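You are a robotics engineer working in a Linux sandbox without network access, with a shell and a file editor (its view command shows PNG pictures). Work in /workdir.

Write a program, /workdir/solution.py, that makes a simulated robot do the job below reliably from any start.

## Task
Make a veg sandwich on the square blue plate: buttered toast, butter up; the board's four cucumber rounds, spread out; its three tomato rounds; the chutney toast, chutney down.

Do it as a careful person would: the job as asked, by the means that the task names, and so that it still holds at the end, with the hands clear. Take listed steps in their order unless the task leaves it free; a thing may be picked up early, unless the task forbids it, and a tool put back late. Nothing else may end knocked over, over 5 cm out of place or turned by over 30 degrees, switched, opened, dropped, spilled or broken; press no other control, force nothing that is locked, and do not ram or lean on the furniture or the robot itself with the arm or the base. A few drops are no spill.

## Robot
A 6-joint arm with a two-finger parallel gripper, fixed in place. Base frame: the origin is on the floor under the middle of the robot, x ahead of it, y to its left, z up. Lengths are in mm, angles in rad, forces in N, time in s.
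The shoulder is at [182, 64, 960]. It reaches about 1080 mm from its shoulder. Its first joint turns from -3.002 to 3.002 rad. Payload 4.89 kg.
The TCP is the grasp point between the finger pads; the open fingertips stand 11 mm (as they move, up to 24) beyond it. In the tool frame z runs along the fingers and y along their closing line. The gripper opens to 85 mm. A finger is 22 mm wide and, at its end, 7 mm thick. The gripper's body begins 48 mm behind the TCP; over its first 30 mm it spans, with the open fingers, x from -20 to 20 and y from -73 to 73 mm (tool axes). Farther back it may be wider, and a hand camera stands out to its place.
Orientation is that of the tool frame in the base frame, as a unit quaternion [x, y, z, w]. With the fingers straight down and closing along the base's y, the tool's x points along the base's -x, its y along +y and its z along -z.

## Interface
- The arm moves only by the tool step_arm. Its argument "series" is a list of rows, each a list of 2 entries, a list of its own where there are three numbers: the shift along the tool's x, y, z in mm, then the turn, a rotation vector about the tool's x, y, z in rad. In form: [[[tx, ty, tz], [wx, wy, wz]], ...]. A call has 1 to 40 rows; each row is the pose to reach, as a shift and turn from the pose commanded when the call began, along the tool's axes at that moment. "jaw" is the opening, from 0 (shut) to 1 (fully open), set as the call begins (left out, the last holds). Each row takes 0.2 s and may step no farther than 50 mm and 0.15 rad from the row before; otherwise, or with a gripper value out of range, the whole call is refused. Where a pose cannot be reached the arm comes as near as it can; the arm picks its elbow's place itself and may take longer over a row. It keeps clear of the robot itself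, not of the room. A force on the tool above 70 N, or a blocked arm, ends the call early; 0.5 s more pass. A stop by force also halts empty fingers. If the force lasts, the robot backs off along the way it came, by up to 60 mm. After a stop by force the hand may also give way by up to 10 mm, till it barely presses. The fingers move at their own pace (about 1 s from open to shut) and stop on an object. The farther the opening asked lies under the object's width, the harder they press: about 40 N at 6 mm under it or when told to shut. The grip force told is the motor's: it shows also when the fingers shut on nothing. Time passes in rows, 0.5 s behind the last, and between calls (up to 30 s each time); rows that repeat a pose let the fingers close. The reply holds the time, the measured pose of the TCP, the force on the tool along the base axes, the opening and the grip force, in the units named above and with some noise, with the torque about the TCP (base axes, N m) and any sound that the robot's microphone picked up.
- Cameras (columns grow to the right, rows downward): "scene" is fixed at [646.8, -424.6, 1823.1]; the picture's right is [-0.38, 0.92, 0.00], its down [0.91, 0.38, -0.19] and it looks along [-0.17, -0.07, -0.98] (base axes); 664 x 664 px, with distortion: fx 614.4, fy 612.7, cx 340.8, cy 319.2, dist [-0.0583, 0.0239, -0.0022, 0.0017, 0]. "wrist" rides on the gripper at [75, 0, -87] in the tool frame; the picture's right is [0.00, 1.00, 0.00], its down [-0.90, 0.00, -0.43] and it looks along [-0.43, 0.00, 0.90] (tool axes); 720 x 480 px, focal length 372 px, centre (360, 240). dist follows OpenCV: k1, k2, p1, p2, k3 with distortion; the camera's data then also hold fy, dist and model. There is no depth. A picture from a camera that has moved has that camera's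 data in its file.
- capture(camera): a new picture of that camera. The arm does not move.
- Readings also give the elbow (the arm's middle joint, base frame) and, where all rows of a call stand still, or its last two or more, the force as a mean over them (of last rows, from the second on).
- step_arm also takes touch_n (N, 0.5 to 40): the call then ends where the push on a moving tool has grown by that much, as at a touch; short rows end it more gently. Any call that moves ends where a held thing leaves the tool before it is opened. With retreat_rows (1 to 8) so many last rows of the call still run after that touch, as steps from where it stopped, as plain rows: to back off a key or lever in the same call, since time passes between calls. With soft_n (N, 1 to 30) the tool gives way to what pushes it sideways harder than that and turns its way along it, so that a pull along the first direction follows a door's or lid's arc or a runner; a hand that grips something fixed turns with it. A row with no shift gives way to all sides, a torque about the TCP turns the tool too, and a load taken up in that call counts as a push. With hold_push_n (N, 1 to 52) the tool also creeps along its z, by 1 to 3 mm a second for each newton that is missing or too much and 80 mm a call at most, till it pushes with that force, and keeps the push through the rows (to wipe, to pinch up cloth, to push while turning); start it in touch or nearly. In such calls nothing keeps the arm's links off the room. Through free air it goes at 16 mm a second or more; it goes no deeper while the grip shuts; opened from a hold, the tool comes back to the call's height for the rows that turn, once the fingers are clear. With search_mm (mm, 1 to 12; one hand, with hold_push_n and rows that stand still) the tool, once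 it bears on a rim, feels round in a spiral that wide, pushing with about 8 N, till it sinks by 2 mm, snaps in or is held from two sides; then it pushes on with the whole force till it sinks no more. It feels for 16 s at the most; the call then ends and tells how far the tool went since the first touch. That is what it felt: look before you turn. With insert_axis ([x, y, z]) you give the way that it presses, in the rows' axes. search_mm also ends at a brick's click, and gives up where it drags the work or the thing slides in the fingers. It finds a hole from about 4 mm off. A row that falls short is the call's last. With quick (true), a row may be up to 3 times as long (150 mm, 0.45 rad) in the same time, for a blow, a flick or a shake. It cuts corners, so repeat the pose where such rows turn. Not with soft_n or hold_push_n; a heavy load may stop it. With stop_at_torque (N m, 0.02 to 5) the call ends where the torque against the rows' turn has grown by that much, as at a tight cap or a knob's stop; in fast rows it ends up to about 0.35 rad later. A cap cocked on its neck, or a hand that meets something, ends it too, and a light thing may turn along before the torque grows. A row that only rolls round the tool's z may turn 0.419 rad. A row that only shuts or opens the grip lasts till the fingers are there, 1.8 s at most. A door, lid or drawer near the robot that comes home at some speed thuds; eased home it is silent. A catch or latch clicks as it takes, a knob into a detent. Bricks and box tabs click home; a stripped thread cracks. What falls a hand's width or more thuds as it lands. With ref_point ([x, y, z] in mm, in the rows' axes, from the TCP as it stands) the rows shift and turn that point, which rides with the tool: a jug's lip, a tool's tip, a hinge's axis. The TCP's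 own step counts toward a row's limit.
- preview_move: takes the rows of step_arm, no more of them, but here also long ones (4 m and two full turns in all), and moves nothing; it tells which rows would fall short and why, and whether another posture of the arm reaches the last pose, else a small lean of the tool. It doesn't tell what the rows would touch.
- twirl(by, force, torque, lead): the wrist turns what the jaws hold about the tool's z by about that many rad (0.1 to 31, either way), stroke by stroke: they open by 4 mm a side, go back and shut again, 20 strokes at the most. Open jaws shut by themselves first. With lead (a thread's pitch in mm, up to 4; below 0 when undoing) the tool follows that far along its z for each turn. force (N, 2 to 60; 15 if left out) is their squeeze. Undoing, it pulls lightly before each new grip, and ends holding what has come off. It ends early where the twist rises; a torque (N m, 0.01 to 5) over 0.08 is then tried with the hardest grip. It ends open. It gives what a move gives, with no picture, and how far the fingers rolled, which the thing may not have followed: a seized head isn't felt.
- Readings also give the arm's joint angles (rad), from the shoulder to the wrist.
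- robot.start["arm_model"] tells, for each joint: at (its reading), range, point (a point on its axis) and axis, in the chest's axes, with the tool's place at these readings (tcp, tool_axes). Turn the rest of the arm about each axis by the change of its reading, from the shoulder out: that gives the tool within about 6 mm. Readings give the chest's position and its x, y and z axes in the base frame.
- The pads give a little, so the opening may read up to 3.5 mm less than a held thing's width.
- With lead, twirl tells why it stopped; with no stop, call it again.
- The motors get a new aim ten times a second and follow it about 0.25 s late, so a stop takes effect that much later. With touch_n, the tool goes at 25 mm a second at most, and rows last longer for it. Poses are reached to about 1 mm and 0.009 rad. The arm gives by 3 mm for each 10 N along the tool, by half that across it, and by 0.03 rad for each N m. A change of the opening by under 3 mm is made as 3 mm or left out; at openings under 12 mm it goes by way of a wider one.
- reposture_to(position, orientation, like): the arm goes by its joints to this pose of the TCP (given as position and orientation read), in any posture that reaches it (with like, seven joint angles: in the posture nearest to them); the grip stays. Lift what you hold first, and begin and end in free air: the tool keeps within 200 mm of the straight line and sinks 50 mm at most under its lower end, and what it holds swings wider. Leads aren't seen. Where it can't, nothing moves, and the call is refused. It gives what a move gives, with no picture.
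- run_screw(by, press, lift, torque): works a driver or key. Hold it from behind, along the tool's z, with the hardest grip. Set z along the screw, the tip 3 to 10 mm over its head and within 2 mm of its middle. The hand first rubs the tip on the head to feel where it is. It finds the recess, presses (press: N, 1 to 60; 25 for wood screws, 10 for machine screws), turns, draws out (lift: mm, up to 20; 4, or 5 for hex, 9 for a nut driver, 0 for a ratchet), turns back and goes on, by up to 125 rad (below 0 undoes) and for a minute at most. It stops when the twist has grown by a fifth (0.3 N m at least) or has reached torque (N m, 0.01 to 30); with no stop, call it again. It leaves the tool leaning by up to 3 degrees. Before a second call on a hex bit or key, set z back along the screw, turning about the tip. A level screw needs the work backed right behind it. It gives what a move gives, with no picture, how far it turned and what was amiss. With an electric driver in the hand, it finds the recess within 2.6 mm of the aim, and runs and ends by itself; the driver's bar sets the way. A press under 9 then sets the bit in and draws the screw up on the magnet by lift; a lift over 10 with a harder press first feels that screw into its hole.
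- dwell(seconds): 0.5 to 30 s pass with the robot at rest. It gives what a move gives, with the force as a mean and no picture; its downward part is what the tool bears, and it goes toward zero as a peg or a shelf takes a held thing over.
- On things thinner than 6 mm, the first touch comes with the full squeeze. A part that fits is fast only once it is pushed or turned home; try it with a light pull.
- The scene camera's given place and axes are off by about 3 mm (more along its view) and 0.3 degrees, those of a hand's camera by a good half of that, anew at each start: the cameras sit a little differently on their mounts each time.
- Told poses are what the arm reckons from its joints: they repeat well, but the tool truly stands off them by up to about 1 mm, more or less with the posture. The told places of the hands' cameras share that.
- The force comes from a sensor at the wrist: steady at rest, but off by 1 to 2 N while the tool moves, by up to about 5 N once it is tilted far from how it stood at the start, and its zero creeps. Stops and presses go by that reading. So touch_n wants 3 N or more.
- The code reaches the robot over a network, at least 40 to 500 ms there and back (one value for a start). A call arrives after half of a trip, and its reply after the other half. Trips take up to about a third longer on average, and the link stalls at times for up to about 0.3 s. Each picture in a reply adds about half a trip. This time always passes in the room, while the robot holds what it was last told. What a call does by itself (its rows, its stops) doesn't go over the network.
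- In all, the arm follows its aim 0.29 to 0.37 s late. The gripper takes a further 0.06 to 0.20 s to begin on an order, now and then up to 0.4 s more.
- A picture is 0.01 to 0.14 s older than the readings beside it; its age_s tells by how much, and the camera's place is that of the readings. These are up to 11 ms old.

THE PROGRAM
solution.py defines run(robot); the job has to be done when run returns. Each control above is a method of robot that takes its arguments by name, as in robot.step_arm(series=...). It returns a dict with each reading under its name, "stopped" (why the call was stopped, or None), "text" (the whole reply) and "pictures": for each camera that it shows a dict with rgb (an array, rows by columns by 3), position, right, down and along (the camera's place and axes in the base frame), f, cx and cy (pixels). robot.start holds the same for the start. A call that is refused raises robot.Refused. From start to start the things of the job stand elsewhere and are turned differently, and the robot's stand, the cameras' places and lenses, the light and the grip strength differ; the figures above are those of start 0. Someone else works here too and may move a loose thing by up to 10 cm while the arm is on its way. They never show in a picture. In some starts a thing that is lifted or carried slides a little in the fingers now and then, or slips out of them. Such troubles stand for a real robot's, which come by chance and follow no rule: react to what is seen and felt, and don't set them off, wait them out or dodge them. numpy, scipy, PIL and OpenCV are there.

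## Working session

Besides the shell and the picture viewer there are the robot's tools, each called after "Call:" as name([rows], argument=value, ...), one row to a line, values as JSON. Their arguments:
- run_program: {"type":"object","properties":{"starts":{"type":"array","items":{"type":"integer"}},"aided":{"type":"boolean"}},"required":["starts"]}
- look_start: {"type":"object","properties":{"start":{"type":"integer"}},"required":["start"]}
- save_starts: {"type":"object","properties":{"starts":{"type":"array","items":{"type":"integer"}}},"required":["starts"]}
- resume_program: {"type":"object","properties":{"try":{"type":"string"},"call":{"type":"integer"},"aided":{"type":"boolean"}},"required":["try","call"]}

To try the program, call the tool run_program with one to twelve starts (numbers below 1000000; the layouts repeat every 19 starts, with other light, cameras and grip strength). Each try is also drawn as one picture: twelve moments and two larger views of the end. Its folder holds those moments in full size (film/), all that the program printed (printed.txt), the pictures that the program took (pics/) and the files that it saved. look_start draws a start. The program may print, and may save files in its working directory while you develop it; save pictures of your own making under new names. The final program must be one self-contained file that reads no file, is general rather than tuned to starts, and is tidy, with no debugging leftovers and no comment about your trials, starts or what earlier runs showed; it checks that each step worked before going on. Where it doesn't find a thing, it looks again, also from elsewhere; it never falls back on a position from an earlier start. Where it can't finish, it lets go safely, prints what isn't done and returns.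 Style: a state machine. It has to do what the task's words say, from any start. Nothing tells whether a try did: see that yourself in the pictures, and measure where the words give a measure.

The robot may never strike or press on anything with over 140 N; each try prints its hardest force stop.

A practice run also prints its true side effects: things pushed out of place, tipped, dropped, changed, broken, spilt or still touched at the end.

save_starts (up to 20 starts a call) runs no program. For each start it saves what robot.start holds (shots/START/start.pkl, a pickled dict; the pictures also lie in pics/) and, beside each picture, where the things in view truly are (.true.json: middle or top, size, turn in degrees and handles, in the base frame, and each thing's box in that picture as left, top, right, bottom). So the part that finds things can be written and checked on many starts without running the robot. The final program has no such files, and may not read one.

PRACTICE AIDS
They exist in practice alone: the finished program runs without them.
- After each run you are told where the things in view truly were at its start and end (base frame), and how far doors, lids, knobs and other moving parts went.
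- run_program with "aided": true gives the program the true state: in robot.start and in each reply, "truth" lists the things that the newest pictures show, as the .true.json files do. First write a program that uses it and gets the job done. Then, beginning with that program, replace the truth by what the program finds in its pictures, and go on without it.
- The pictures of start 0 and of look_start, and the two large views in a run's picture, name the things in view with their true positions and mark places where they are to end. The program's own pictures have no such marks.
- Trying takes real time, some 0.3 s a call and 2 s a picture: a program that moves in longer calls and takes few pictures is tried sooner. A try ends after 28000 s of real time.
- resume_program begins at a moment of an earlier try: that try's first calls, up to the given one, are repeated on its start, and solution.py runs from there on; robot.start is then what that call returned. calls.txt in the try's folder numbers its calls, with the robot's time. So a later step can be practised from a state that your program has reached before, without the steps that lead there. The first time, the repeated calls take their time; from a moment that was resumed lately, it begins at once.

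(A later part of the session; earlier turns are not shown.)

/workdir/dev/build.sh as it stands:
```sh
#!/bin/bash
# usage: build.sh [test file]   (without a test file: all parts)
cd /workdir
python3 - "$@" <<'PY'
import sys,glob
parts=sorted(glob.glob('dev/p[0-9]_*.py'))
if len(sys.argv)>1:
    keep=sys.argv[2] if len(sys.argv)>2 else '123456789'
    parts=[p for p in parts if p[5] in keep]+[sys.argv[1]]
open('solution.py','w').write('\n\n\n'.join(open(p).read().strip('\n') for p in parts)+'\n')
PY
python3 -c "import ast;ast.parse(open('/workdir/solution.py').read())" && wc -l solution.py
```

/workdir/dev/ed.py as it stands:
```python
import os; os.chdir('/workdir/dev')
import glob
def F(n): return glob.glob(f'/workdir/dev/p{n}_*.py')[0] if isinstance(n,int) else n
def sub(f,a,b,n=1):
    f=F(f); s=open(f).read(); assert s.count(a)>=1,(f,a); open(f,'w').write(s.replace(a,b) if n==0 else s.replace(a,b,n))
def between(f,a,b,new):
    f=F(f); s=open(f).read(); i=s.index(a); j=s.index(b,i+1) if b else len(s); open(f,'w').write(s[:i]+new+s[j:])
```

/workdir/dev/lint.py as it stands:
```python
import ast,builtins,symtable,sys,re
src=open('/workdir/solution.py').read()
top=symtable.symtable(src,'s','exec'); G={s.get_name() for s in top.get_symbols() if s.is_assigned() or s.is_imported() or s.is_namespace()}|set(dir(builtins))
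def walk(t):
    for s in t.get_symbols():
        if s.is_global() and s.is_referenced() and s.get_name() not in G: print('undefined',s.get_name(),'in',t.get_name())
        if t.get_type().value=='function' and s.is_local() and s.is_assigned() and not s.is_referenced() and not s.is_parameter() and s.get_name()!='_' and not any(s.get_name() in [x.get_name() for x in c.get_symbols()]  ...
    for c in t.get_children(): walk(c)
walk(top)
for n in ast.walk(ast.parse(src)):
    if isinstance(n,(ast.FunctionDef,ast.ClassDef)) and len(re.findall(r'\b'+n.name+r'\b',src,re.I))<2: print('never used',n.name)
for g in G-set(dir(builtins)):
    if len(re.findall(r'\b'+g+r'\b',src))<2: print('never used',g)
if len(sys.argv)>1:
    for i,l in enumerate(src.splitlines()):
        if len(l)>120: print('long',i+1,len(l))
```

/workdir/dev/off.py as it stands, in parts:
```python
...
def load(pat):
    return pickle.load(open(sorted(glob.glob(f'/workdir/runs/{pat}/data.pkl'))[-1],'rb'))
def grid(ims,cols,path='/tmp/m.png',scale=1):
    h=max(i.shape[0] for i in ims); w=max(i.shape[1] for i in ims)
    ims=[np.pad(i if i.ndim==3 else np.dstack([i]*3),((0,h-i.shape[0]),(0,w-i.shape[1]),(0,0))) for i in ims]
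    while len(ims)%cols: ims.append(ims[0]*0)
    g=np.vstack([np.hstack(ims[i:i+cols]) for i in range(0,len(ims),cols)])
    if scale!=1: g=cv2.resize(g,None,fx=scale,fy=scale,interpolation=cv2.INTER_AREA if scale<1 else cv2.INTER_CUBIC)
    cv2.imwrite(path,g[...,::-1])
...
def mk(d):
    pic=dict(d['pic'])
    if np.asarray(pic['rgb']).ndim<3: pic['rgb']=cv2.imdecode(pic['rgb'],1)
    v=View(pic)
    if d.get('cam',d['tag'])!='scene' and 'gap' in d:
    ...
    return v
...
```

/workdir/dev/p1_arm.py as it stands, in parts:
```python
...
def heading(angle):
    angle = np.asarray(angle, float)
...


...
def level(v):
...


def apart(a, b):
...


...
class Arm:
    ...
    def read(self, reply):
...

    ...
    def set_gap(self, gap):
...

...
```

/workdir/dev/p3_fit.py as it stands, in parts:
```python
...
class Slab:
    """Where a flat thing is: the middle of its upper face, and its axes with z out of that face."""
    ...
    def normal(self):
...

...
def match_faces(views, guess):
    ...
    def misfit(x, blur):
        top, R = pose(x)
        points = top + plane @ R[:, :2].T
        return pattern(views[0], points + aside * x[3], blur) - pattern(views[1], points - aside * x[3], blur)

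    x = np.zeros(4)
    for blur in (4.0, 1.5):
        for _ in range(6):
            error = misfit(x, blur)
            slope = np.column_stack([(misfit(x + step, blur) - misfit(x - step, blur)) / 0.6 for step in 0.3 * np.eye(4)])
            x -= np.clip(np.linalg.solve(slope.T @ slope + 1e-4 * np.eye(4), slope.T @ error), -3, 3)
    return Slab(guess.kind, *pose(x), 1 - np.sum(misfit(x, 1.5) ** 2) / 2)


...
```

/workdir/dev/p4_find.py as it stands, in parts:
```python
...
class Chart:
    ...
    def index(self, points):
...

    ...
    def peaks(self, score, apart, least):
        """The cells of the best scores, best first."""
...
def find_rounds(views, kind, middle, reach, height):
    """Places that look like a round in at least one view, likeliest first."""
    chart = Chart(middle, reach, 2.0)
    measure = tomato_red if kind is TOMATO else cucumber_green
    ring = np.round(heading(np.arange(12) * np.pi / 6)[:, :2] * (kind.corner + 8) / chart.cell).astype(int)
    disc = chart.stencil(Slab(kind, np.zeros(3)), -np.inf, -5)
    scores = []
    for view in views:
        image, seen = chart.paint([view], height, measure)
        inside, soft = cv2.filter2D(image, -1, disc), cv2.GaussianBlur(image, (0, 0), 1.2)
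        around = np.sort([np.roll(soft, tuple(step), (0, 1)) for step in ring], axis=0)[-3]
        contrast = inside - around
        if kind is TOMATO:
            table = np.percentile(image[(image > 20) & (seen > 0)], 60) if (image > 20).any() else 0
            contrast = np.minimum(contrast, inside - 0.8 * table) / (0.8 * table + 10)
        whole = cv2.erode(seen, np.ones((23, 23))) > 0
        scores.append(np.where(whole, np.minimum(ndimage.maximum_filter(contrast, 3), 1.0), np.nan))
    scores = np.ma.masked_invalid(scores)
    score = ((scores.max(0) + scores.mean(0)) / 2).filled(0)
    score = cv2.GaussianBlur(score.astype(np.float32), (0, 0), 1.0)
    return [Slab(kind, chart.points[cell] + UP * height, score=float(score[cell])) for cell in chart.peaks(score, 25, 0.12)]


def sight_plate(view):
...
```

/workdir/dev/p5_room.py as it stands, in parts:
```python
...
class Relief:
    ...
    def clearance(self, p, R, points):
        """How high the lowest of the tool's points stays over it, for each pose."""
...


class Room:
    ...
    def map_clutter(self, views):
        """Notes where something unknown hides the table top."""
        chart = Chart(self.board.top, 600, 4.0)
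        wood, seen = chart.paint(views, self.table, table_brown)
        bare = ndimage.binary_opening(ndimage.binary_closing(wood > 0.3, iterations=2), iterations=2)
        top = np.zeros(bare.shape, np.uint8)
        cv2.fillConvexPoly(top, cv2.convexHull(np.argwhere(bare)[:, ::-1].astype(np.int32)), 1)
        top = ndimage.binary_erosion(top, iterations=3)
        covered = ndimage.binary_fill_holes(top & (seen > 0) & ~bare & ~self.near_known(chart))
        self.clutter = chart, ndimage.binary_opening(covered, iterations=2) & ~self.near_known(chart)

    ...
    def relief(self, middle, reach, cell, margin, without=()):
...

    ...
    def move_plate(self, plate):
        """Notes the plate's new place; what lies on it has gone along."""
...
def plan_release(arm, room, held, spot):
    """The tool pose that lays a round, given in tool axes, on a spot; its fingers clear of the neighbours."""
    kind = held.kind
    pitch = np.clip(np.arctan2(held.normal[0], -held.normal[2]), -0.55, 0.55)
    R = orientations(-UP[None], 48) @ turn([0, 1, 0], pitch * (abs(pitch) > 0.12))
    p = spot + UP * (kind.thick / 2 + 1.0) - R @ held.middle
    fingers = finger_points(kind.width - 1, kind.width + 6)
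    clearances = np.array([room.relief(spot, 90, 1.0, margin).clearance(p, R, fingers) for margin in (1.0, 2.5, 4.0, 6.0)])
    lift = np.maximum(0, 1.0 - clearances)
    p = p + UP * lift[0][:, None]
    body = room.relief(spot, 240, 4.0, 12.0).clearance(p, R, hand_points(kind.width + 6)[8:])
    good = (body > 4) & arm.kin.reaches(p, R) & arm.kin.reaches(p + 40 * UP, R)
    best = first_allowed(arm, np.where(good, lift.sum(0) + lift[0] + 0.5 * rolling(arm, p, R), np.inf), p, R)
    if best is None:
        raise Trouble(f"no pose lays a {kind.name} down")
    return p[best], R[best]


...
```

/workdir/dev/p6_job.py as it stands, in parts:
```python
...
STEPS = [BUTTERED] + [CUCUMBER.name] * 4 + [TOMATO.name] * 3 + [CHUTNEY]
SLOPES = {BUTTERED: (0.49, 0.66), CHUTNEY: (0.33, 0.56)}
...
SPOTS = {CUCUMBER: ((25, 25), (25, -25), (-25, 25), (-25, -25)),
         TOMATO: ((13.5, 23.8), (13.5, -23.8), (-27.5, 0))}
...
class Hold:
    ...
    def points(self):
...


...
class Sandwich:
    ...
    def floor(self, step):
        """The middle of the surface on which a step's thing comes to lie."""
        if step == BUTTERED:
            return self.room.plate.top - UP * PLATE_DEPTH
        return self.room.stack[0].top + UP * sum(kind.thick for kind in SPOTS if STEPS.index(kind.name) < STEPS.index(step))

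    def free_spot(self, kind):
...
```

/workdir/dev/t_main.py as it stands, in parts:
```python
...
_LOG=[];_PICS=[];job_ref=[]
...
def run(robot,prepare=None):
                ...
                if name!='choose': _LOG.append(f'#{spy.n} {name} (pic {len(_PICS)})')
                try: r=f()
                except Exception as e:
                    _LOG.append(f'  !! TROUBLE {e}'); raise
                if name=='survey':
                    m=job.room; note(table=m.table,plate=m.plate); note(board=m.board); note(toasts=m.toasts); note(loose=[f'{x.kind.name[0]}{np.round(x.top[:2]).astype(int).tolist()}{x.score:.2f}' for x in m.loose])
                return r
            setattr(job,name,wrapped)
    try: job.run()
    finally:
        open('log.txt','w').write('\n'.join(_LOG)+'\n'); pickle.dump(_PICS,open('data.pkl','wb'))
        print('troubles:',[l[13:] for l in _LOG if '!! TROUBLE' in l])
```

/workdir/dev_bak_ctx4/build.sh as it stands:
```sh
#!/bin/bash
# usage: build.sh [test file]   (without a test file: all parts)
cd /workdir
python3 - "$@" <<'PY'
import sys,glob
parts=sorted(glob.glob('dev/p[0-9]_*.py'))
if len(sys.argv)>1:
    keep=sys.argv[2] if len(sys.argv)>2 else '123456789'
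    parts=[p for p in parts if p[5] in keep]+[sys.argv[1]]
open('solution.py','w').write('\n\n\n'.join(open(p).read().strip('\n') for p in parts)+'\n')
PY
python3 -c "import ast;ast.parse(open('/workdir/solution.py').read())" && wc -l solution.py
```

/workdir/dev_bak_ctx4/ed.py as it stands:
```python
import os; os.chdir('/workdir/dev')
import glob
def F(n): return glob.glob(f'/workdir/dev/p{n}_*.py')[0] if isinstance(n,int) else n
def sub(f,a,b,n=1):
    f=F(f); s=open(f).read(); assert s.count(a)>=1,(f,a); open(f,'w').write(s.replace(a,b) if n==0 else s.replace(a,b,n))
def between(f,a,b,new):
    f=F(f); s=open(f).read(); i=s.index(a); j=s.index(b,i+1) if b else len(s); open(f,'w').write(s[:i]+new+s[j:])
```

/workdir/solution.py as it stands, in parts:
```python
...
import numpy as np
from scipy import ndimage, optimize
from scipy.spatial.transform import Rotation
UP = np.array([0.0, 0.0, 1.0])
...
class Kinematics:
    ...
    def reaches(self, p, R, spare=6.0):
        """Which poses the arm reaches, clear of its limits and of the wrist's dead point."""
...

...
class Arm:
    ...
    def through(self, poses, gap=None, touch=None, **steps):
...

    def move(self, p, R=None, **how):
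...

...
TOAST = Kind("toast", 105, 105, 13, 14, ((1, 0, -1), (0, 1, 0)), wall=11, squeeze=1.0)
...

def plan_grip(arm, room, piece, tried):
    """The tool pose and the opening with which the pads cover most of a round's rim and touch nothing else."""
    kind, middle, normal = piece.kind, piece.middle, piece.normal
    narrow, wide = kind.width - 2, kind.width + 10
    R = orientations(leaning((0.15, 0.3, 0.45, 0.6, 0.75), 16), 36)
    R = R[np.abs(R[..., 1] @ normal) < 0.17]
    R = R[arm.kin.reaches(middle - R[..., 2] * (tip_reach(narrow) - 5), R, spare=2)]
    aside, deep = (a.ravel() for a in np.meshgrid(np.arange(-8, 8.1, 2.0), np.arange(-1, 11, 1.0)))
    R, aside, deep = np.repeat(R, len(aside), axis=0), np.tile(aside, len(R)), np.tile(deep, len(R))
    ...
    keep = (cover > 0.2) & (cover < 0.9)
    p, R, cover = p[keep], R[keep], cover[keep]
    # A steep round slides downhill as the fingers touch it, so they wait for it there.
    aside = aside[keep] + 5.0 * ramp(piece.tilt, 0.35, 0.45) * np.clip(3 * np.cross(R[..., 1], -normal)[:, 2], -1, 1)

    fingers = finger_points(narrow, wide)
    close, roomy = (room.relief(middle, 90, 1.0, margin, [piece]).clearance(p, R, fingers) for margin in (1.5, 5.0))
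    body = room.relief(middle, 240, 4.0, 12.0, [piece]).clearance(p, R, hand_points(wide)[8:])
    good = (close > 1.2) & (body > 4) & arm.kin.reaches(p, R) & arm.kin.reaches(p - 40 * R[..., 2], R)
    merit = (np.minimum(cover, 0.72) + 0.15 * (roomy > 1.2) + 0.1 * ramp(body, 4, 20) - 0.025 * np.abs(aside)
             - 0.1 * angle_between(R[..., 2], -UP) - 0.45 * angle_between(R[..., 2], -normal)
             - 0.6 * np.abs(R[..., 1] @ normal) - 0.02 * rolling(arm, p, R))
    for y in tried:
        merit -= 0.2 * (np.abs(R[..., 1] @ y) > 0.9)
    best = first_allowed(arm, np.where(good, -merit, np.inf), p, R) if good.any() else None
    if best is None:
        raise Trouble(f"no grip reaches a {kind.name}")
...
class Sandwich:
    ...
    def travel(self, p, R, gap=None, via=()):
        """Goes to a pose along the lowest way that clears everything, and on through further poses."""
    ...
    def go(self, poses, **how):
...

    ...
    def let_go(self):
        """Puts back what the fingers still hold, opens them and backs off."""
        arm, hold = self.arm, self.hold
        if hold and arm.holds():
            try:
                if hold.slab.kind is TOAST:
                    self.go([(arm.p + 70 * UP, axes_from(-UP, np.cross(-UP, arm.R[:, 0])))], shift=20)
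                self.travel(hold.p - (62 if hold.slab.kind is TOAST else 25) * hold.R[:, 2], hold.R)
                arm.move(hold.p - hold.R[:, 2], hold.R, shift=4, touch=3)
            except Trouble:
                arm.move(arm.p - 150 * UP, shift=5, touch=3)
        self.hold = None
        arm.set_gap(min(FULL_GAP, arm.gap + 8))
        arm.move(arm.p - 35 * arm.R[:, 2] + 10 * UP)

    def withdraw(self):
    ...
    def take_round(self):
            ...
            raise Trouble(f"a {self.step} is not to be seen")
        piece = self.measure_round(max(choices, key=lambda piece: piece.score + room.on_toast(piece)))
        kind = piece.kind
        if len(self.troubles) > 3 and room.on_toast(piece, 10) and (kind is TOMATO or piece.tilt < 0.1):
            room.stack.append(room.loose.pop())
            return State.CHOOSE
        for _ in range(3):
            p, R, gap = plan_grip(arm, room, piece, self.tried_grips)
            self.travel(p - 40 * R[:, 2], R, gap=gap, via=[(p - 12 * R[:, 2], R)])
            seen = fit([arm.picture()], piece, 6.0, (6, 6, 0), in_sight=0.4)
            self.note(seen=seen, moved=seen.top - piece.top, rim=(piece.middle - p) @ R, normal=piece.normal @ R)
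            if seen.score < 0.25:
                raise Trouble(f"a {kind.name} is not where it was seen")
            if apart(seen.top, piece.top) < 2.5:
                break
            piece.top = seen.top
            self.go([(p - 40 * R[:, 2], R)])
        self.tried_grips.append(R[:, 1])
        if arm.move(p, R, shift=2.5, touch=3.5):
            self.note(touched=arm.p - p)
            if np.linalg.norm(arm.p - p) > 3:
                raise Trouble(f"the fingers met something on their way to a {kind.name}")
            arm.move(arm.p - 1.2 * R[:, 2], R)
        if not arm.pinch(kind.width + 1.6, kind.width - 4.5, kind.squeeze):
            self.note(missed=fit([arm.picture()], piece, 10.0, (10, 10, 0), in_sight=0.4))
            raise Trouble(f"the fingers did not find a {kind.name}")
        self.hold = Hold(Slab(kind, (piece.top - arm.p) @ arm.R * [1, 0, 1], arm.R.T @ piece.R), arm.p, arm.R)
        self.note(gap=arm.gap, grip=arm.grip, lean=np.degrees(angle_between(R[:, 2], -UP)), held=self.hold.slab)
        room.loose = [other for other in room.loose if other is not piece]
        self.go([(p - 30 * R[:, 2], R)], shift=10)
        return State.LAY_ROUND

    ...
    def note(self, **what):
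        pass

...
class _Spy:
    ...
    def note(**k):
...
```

```bash
cd /workdir/runs && grep -B12 -A3 "~ moved brass" 028_start51/log.txt | cut -c1-200; grep -B6 -A8 "~ moved square" 028_start47/log.txt | cut -c1-160; cd /workdir; python3 - <<'EOF'
exec(open('/workdir/dev/off.py').read())
D=load('028_start51')
last=None
for i,d in enumerate(D):
    T=[t for t in d['truth'] or [] if t['name']=='brass bowl']
    if T:
        c=[t['centre'] for t in T]
        if c!=last: print(i,d['tag'],c,T[0].get('size'))
        last=c
EOF
```

```text
    seen=tomat[107.9, 550.9, 775.7] t0 y-1 s0.93 moved=[-0.32, 0.33, 0.0] rim=[0.0, 0.0, 20.16] normal=[0.0, -0.0, -1.0]  <err [-0.1, -0.1, -0.3] t0 y153>
    pinch True 45.60:45.1T/0.1 44.65:44.5/0.5 44.53:44.8/0.8
    gap=44.80 grip=0.70 lean=0.00 held=tomat[-0.1, 0.0, 19.7] t180 y-39 s0.00
#389 lay_round (pic 51)
    seen=tomat[449.6, 562.6, 829.6] t1 y9 s0.70 slid=[-0.73, -0.93, -0.02] grip=0.70  <err [-0.4, 1.6, -0.4] t1 y162>
    plate=plate[430.1, 547.6, 764.1] t0 y3 s1.00  <err [0.1, -0.4, 0.1] t0 y3>
#397 check_round (pic 52)
    plate=plate[430.1, 547.8, 764.1] t0 y3 s1.00  <err [0.1, -0.2, 0.1] t0 y3>
    found=tomat[450.8, 561.1, 787.0] t15 y0 s0.02 off=[0.68, 0.53, -1.75] flat=tomat[451.2, 562.0, 788.7] t0 y-0 s0.79  <err [-0.2, 0.1, -2.0] t0 y162>  <err [0.2, 1.0, -0.3] t0 y162>
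#402 take_round (pic 54)
    piece=tomat[7.2, 618.1, 775.8] t32 y3 s0.81  <err [0.2, 0.1, 0.8] t31 y-83>
    rested=tomat[7.2, 618.1, 774.3] t32 y3 s0.81  <err [0.2, 0.1, -0.7] t31 y-83>
      ~ moved brass bowl [-11.0, 4.0, 0.0]
    seen=tomat[6.7, 618.2, 774.0] t32 y3 s0.78 moved=[-0.51, 0.09, -0.31] rim=[6.0, 0.0, 20.16] normal=[0.05, 0.0, -1.0]  <err [-0.3, 0.2, -1.0] t31 y-83>
    pinch True 44.65:44.5/0.1 44.05:44.5/0.1 43.80:44.5T/0.0 43.55:43.7/0.2 43.25:43.7T/0.2 43.00:43.7T/0.5 42.88:42.8T/0.7
    gap=42.80 grip=0.70 lean=34.38 held=tomat[6.0, -0.0, 19.9] t177 y-11 s0.00
    toasts=[top c[197.7, -533.2, 869.0] t0 y-0 s0.57, top c[195.4, -589.2, 869.4] t0 y-0 s0.59]
    loose=[c[760, -477]0.78, c[658, -555]0.73, c[578, -423]0.69, c[458, -623]0.64, t[560, -555]1.00, t[642, -629]0.94, t[752, -613]0.92]
#19 calibrate (pic 8)
    plate=plate[387.8, -533.3, 764.4] t0 y63 s0.99  <err [1.8, -0.3, 0.4] t0 y-118>
      #26 stopped: stopped in row 7: the force on the tool changed by as much as was aske F=[-0.1, 0.3, 1.7] p=[387.8, -533.5, 789.4]
      #28 stopped: stopped in row 4: the force on the tool changed by as much as was aske F=[0.6, 0.1, 1.0] p=[387.7, -533.8, 789.5]
      ~ moved square blue plate [-11.0, 28.0, 0.0]
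    plate=plate[371.7, -502.9, 765.0] t0 y62 s0.99  <err [-3.3, 2.1, 1.0] t0 y-118>
  !! TROUBLE the plate has been moved
#35 recover (pic 12)
#37 survey (pic 12)
    plate=plate[371.3, -504.6, 765.2] t0 y62 s1.00  <err [-3.7, 0.4, 1.2] t0 y-118>
    guesses=[0.52, 0.46] crusts=[top c[188.7, -531.1, 869.5] t0 y1 s0.79, top c[188.5, -586.6, 869.6] t0 y0 s0.63]
    table=760.66 plate=plate[371.4, -504.6, 765.2] t0 y62 s1.00  <err [-3.6, 0.4, 1.2] t0 y-118>
    board=board[641.6, -542.9, 766.7] t0 y0 s0.68
0 find_plate [[-73.0, 600.0, 780.0]] [88.0, 88.0, 40.0]
56 take_round [[-84.0, 604.0, 780.0]] [88.0, 88.0, 40.0]
```

```bash
cd /workdir; python3 - <<'EOF'
exec(open('/workdir/dev/off.py').read())
D=load('028_start51')
print([(i,d['tag'],d['cam']) for i,d in enumerate(D[:10])])
ims=[cv2.resize(mk(D[i]).rgb,(540,360)) for i in (4,5,54,56)]
grid(ims,2)
d=D[56]; print(d['p'],d['R'].round(2),d['gap'])
for t in D[0]['truth']+D[4]['truth']:
    if not any(k in t['name'] for k in('round','toast','plate','board')): print(t['name'],t.get('centre'),t.get('size'))
EOF
```

```text
[(0, 'find_plate', 'scene'), (1, 'survey', 'wrist'), (2, 'survey', 'wrist'), (3, 'survey', 'scene'), (4, 'survey', 'wrist'), (5, 'survey', 'wrist'), (6, 'survey', 'wrist'), (7, 'survey', 'wrist'), (8, 'calibrate', 'wrist'), (9, 'calibrate', 'wrist')]
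[-16.5 619.2 797.4] [[ 0.81 -0.12  0.57]
 [-0.15 -0.99 -0.  ]
 [ 0.56 -0.08 -0.82]] 54.3
steel bowl of green chutney [150.0, 722.0, 782.0] [100.0, 98.0, 44.0]
brass bowl [-73.0, 600.0, 780.0] [88.0, 88.0, 40.0]
small steel dip bowl [-100.0, 712.0, 778.0] [78.0, 77.0, 36.0]
block of soft butter [311.0, 765.0, 777.0] None
steel butter dish [310.0, 765.0, 767.0] [136.0, 134.0, 14.0]
steel bowl of green chutney [150.0, 722.0, 782.0] [100.0, 98.0, 44.0]
block of soft butter [311.0, 765.0, 777.0] None
steel butter dish [310.0, 765.0, 767.0] [136.0, 134.0, 14.0]
```

View /tmp/m.png

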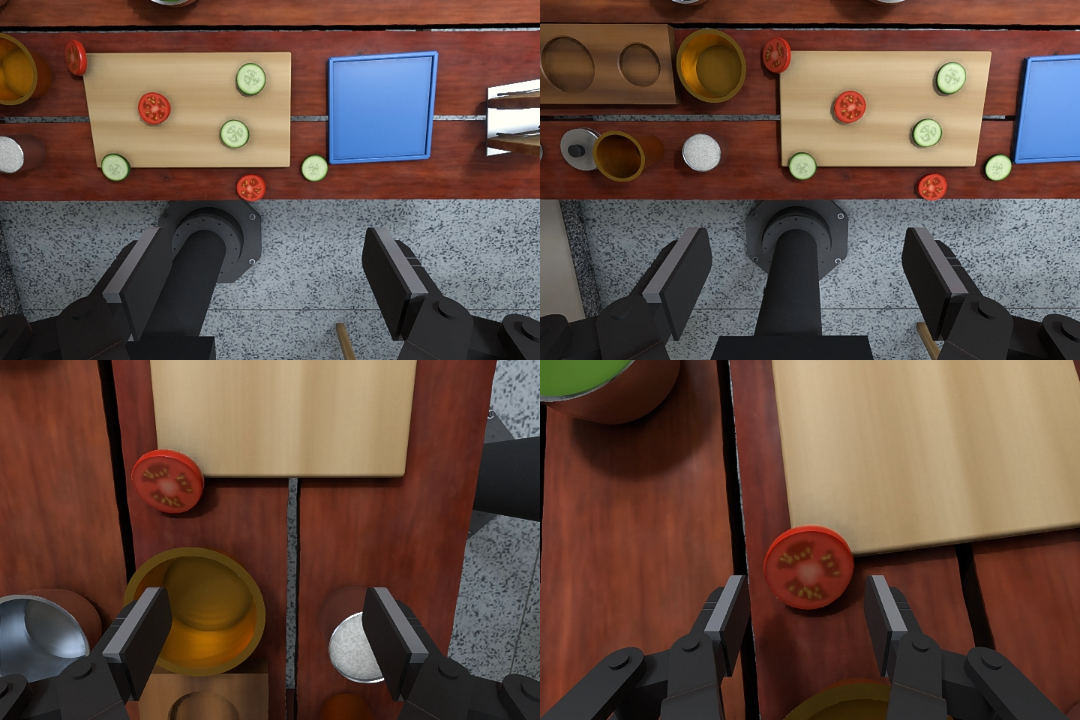

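```bash
cd /workdir; python3 - <<'EOF'
exec(open('/workdir/dev/off.py').read())
import collections
tall=collections.defaultdict(list)
for f in sorted(glob.glob('runs/02[5-8]_*/data.pkl')):
    D=pickle.load(open(f,'rb')); st=int(f.split('start')[1].split('/')[0])
    if not D[0]['truth']: continue
    R=[np.array(t['centre']) for t in D[0]['truth'] if ' round' in t['name']]
    seen={}
    for d in D:
        for t in d['truth'] or []:
            if t.get('size') and not any(k in t['name'] for k in(' round','toast','blue plate','pale')): seen.setdefault(t['name'],t)
    for n,t in seen.items():
        if t['size'][2]>30: tall[n].append((st%19,int(t['size'][2]),int(min(apart(np.array(t['centre']),r) for r in R)-max(t['size'][:2])/2)))
for n,v in tall.items(): print(n,'h',set(x[1] for x in v),'min edge-to-round-centre',sorted(set((x[2],x[0]) for x in v))[:5],len(set(x[0] for x in v)))
EOF
```

```text
steel bowl of green chutney h {44} min edge-to-round-centre [(42, 9), (58, 5), (58, 17), (64, 7), (69, 2)] 19
sugar pot h {42} min edge-to-round-centre [(45, 7), (54, 0), (57, 12), (64, 4), (69, 11)] 19
brass bowl h {40} min edge-to-round-centre [(38, 13), (40, 15), (43, 4), (46, 3), (49, 0)] 19
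brass tumbler h {74} min edge-to-round-centre [(130, 7), (133, 4), (134, 0), (138, 12), (154, 11)] 19
small steel dip bowl h {36} min edge-to-round-centre [(101, 0), (104, 13), (105, 3), (113, 6), (115, 4)] 19
tomato ketchup bottle h {195} min edge-to-round-centre [(306, 2)] 1
```

```bash
cd /workdir && cp -r dev dev_bak_ctx5 && python3 - <<'EOF'
exec(open('/workdir/dev/ed.py').read())
sub(6,'''            self.travel(p - 40 * R[:, 2], R, gap=gap, via=[(p - 12 * R[:, 2], R)])
''','''            near, above = approach_places(p, R)
            self.travel(above, R, gap=gap, via=[(near, R)])
''')
sub(6,'''            self.go([(p - 40 * R[:, 2], R)])
''','''            self.go([(above, R)])
''')
sub(6,"self.go([(p - 30 * R[:, 2], R)], shift=10)","self.go([(above, R)], shift=10)")
sub(6,'''                self.travel(hold.p - (62 if hold.slab.kind is TOAST else 25) * hold.R[:, 2], hold.R)
''','''                self.travel(hold.p + UP * (62 if hold.slab.kind is TOAST else 25), hold.R)
''')
sub(6,'''        arm.move(arm.p - 35 * arm.R[:, 2] + 10 * UP)
''','''        arm.through([(place, arm.R) for place in approach_places(arm.p, arm.R)])
''')
sub(5,"arm.kin.reaches(p - 40 * R[..., 2], R)","arm.kin.reaches(approach_places(p, R)[1], R)")
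sub(5,'''def plan_grip(arm''','''def approach_places(p, R):
    """The way to and from a grip: a place a little back along the fingers, and one straight over that."""
    near = p - 12 * R[..., 2]
    return near, near + 30 * UP


def plan_grip(arm''')
sub(1,"from scipy import ndimage, optimize","from scipy import ndimage")
s=open('/workdir/dev/build.sh').read()
s=s.replace('''open('solution.py','w').write('\\n\\n\\n'.join(open(p).read().strip('\\n') for p in parts)+'\\n')''','''text='\\n\\n\\n'.join(open(p).read().strip('\\n') for p in parts)+'\\n'
if len(sys.argv)==1:
    text=text.replace("\\n    def note(self, **what):\\n        pass\\n","")
    text=''.join(l for l in text.splitlines(True) if not l.strip().startswith('self.note('))
open('solution.py','w').write(text)''')
open('/workdir/dev/build.sh','w').write(s)
EOF
dev/build.sh && python3 dev/lint.py x; grep -n "note" solution.py; tail -8 solution.py
```

```text
1543 solution.py
unused side in hide_hand
unused starts in fit_round
unused best in find_boxes
unused soft in find_rounds
unused patch in lying_signs
unused around in leaning
unused gap in finger_points
unused y in finger_points
unused back in finger_points
unused fingers in plan_release
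long 514 122
long 667 124
long 920 123
long 1104 124
1419:        self.note_laid(Slab(TOAST, self.floor(name) + UP * TOAST.thick, yawed(bearing(R[:, 2]))), State.CHECK_TOAST)
1425:    def note_laid(self, slab, check):
1522:        self.note_laid(Slab(kind, spot + UP * kind.thick), State.CHECK_ROUND)
            room.loose.append(found)
            raise Trouble(f"a {expected.kind.name} did not come to lie where it should")
        room.stack.append(room.rested(found))
        return State.CHOOSE


def run(robot):
    Sandwich(robot).run()
```

```bash
cd /workdir/runs && ls -d *_start51 *_start47 *_start53; for d in $(ls -d 02[56]_start51); do echo $d; head -30 $d/log.txt | cut -c1-130 | grep -v "toasts=\|loose=\|guesses\|board="; sed -n 18,40p $d/calls.txt | cut -c1-100; done 2>/dev/null | head -70; sed -n 24,35p 028_start47/calls.txt | cut -c1-110
```

```text
025_start47
025_start51
026_start47
027_start47
027_start53
028_start47
028_start51
025_start51
      preview (row 23: the arm would meet the robot's body; short by 8.0 mm and 0.01
#2 find_plate (pic 0)
#3 survey (pic 1)
    table=756.38 plate=plate[431.9, 544.0, 760.9] t0 y3 s1.00  <err [1.9, -3.0, -3.1] t0 y3>
#14 calibrate (pic 6)
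      preview (row 6: joint 6 at its end (1 is at the shoulder); short by 10.0 mm an
      #27 stopped: stopped in row 3: the force on the tool changed by as much as was aske F=[-0.2, -0.2, 0.5] p=[431.1, 546.3, 792
    error=[4.88, 1.5, -6.41] table=763.58 plate=plate[429.6, 547.5, 768.1] t0 y3 s0.99  <err [-0.4, 0.5, 4.1] t0 y3>
#28 take_toast (pic 10)
    crust=top c[630.7, 507.2, 872.6] t0 y9 s0.62 green=[-0.12, -0.12] mottle=[2.25, 0.28]  <err [-5.3, -0.8, 4.1] t90 y9>
    options=[[4.19, 0.00], [3.90, 0.00], [4.58, 1.57], [4.30, 1.57]]
    pinch 13.60:14.0T/0.0,0.1 13.35:13.2T/0.2,0.1 12.75:13.2/0.1,0.2 12.50:12.3/1.0,0.7 12.25:12.9/0.7,0.7 12.00:12.3T/2.0,1.5,1.6
#56 lay_toast (pic 12)
    plate=plate[463.8, 483.5, 768.1] t0 y2 s1.00  <err [3.8, -6.5, 4.1] t0 y2>
    
    plate=plate[461.5, 482.8, 768.1] t0 y2 s0.82  <err [1.5, -7.2, 4.1] t0 y2>
    
#69 check_toast (pic 16)
    plate=plate[460.1, 490.2, 768.1] t0 y2 s1.00  <err [0.1, 0.2, 4.1] t0 y2>
    toast=toast[456.5, 484.4, 775.2] t0 y92 s1.00 off=[-3.66, -5.8, 0.11] signs=[[-0.04, 0.33], [-0.04, 0.27]]  <err [-0.5, -0.6, 
#74 take_round (pic 18)
    piece=cucum[41.6, 466.5, 781.1] t0 y-0 s0.98  <err [-0.4, -0.5, 6.1] t0 y162>
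    pinch 37.77:37.5/0.6,0.4,0.4,0.8,0.1,0.3,0.6,0.4 37.65:37.5T/0.5,0.3,0.0,0.2,0.9,0.3,0.6,0.0 37.53:37.5T/0.4,0.2,0.4,0.1,0.4,0
  !! TROUBLE the fingers did not find a cucumber round
#261 recover (pic 20)
#263 survey (pic 20)
    plate=plate[460.0, 490.3, 768.1] t0 y2 s1.00  <err [-0.0, 0.3, 4.1] t0 y2>
18 23.2 s step_arm
19 23.6 s capture
20 24.3 s preview_move
21 24.7 s preview_move
22 30.5 s step_arm
23 30.9 s capture
24 33.0 s step_arm
25 33.4 s capture
26 35.7 s step_arm
27 37.2 s step_arm
28 38.6 s step_arm
29 39.1 s preview_move
30 41.5 s step_arm
31 41.9 s capture
32 44.4 s step_arm
33 44.8 s capture
34 46.9 s preview_move
35 49.2 s step_arm
36 52.1 s step_arm
37 53.7 s step_arm
38 55.1 s dwell
39 56.5 s step_arm
40 58.0 s step_arm
24 30.2 s capture
25 32.6 s step_arm
26 35.0 s step_arm
27 36.4 s step_arm
28 38.2 s step_arm
29 39.5 s step_arm
30 41.1 s step_arm
31 41.7 s preview_move
32 47.2 s step_arm
33 47.6 s capture
34 49.8 s step_arm
35 50.1 s capture
```

```bash
cd /workdir/runs && grep -B9 -A12 "slipped" 027_start53/log.txt | cut -c1-200
```

```text
    loose=[c[431, -506]0.99, c[541, -342]0.98, c[463, -386]0.96, c[375, -360]0.86, t[661, -362]0.89, t[641, -452]0.85, t[739, -500]0.81]
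#107 take_round (pic 27)
    piece=cucum[427.6, -506.6, 770.8] t15 y-4 s0.98  <err [-0.4, 0.4, 1.8] t15 y45>
    rested=cucum[427.6, -506.6, 769.1] t15 y-4 s0.98  <err [-0.4, 0.4, 0.1] t15 y45>
    seen=cucum[428.6, -506.8, 768.9] t15 y-4 s0.99 moved=[0.95, -0.18, -0.26] rim=[0.0, -0.0, 20.51] normal=[0.03, 0.0, -1.0]  <err [0.6, 0.2, -0.1] t15 y45>
    pinch True 42.60:42.3/0.2 41.85:42.3/0.1 41.60:41.3/0.1 40.85:41.3/0.1 40.60:40.2/0.0 39.75:40.2/0.0 39.50:39.9/0.9
    gap=39.90 grip=1.00 lean=17.19 held=cucum[-0.4, 0.0, 20.8] t178 y-176 s0.00
#143 lay_round (pic 30)
    seen=cucum[314.7, -479.4, 822.1] t2 y-19 s0.07 slid=[-0.25, 0.25, -0.01] grip=0.10  <err [-114.3, 26.6, 53.1] t15 y49>
  !! TROUBLE a cucumber round slipped out of the fingers
#147 recover (pic 31)
#150 survey (pic 31)
    plate=plate[339.3, -456.0, 764.8] t0 y-0 s0.96  <err [-0.7, -1.0, 0.8] t0 y180>
    table=760.08 plate=plate[339.4, -456.0, 764.6] t0 y-0 s0.00  <err [-0.6, -1.0, 0.6] t0 y180>
    board=board[594.3, -446.1, 766.1] t0 y0 s0.86  <err [-0.7, -1.1, 0.1] t0 y-180>
    toasts=[top c[155.1, -455.6, 869.1] t0 y1 s0.60]
    loose=[c[543, -347]1.00, c[431, -507]0.90, c[379, -365]0.89, c[461, -383]0.85, t[639, -453]0.66, t[739, -497]0.63, t[657, -367]0.55]
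#161 take_round (pic 36)
    piece=cucum[543.7, -340.9, 765.0] t0 y-0 s0.98  <err [-0.3, -0.9, 2.0] t0 y20>
    rested=cucum[543.7, -340.9, 763.6] t0 y-0 s0.98  <err [-0.3, -0.9, 0.6] t0 y20>
    seen=cucum[544.1, -340.2, 763.6] t0 y-0 s0.88 moved=[0.37, 0.69, -0.0] rim=[0.0, 0.0, 20.51] normal=[-0.0, -0.0, -1.0]  <err [0.1, -0.2, 0.6] t0 y20>
    pinch True 40.85:41.3/0.1 40.60:40.2/0.1 39.75:40.2/0.1 39.50:39.5/0.5 39.38:39.9/0.5 39.26:39.9/0.1 39.14:39.5/1.2
```

```bash
cd /workdir && python3 - <<'EOF'
exec(open('/workdir/dev/ed.py').read())
sub('/workdir/dev/t_main.py',"    try: job.run()","    if prepare: prepare(job,spy)\n    try: job.run()")
sub(3,'''            slope = np.column_stack([(misfit(x + step, blur) - misfit(x - step, blur)) / 0.6 for step in 0.3 * np.eye(4)])
''','''            slope = np.column_stack([misfit(x + d, blur) - misfit(x - d, blur) for d in 0.3 * np.eye(4)]) / 0.6
''')
sub(4,'''    return [Slab(kind, chart.points[cell] + UP * height, score=float(score[cell])) for cell in chart.peaks(score, 25, 0.12)]
''','''    return [Slab(kind, chart.points[cell] + UP * height, score=float(score[cell]))
            for cell in chart.peaks(score, 25, 0.12)]
''')
sub(5,'''    clearances = np.array([room.relief(spot, 90, 1.0, margin).clearance(p, R, fingers) for margin in (1.0, 2.5, 4.0, 6.0)])
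    lift = np.maximum(0, 1.0 - clearances)
''','''    reliefs = [room.relief(spot, 90, 1.0, margin) for margin in (1.0, 2.5, 4.0, 6.0)]
    lift = np.maximum(0, [1.0 - relief.clearance(p, R, fingers) for relief in reliefs])
''')
sub(6,'''        return self.room.stack[0].top + UP * sum(kind.thick for kind in SPOTS if STEPS.index(kind.name) < STEPS.index(step))
''','''        layers = [kind for kind in SPOTS if STEPS.index(kind.name) < STEPS.index(step)]
        return self.room.stack[0].top + UP * sum(kind.thick for kind in layers)
''')
sub(5,'''        top = np.zeros(bare.shape, np.uint8)
''','''        if not bare.any():
            return
        top = np.zeros(bare.shape, np.uint8)
''')
s=open(F(1)).read()
open(F(1),'w').write('''"""Makes a veg sandwich on the square blue plate.

The scene camera shows roughly where things are; pairs of hand camera pictures measure them. Each toast is taken from
the rack by its faces and tilted down onto the plate, and each round is pinched lightly by its rim. Every layer is
looked at before the next one is fetched. The state machine is the class Sandwich at the end of this file.
"""

'''+s)
EOF
cat > dev/t_upset_tail.py <<'EOF'
_run=run
def run(robot):
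    rng=np.random.default_rng(int(np.asarray(robot.start['pictures']['scene']['rgb']).astype(np.int64).sum()))
    def shift(): return heading(rng.uniform(0,6.28))*rng.uniform(35,100)
    def prepare(job,spy):
        steps=rng.permutation(np.arange(1,8))
        kinds=rng.permutation(['plate_lay','piece_before','piece_after','drop_lift','drop_mid','drop_stack','drop_mid'])
        plan={int(s):k for s,k in zip(steps[:4],kinds[:4])}
        plan[0]=rng.choice(['plate_lay','rack','slide']); plan[8]=rng.choice(['plate_lay','rack','slide'])
        print('plan',{k:str(v) for k,v in sorted(plan.items())})
        def due(kind):
            if plan.get(job.done)==kind:
                del plan[job.done]; _LOG.append(f'  ** UPSET {kind} at {job.done}'); return True
        def before(name,f):
            g=getattr(job,name)
            def w(*a): f(); return g(*a)
            setattr(job,name,w)
        def lay():
            arm=job.arm
            if due('plate_lay'): job.room.move_plate(replace(job.room.plate,top=job.room.plate.top+shift()))
            if due('drop_lift'): arm.set_gap(arm.gap+8); arm.set_gap(arm.gap-8)
            for k,f in (('drop_mid',rng.uniform(0.3,0.9)),('drop_stack',1.0)):
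                if due(k):
                    to=job.room.stack[0].top+rng.normal(0,15,3)*[1,1,0]
                    job.travel(level(arm.p+(to-arm.p)*f)+UP*(job.room.table+95),arm.R); arm.set_gap(arm.gap+8); arm.set_gap(arm.gap-8)
        before('lay_toast',lay); before('lay_round',lay)
        def take_round():
            if due('piece_before'):
                best=max([p for p in job.room.loose if p.kind.name==job.step],key=lambda p:p.score); best.top=best.top+shift()
        before('take_round',take_round)
        measure=job.measure_round
        def measured(g):
            piece=measure(g)
            if due('piece_after'): piece.top=piece.top+shift()
            return piece
        job.measure_round=measured
        def take_toast():
            if due('rack'):
                d=shift()
                for s in job.room.toasts+[job.room.rack]: s.top=s.top+d
        before('take_toast',take_toast)
        pinch=job.arm.pinch
        def pinched(*a):
            if job.step in SLOPES and due('slide'): job.arm.move(job.arm.p+9*UP)
            return pinch(*a)
        job.arm.pinch=pinched
    _run(robot,prepare)
EOF
cat dev/t_main.py dev/t_upset_tail.py > dev/t_upset.py; dev/build.sh dev/t_upset.py
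```

```text
1697 solution.py
```

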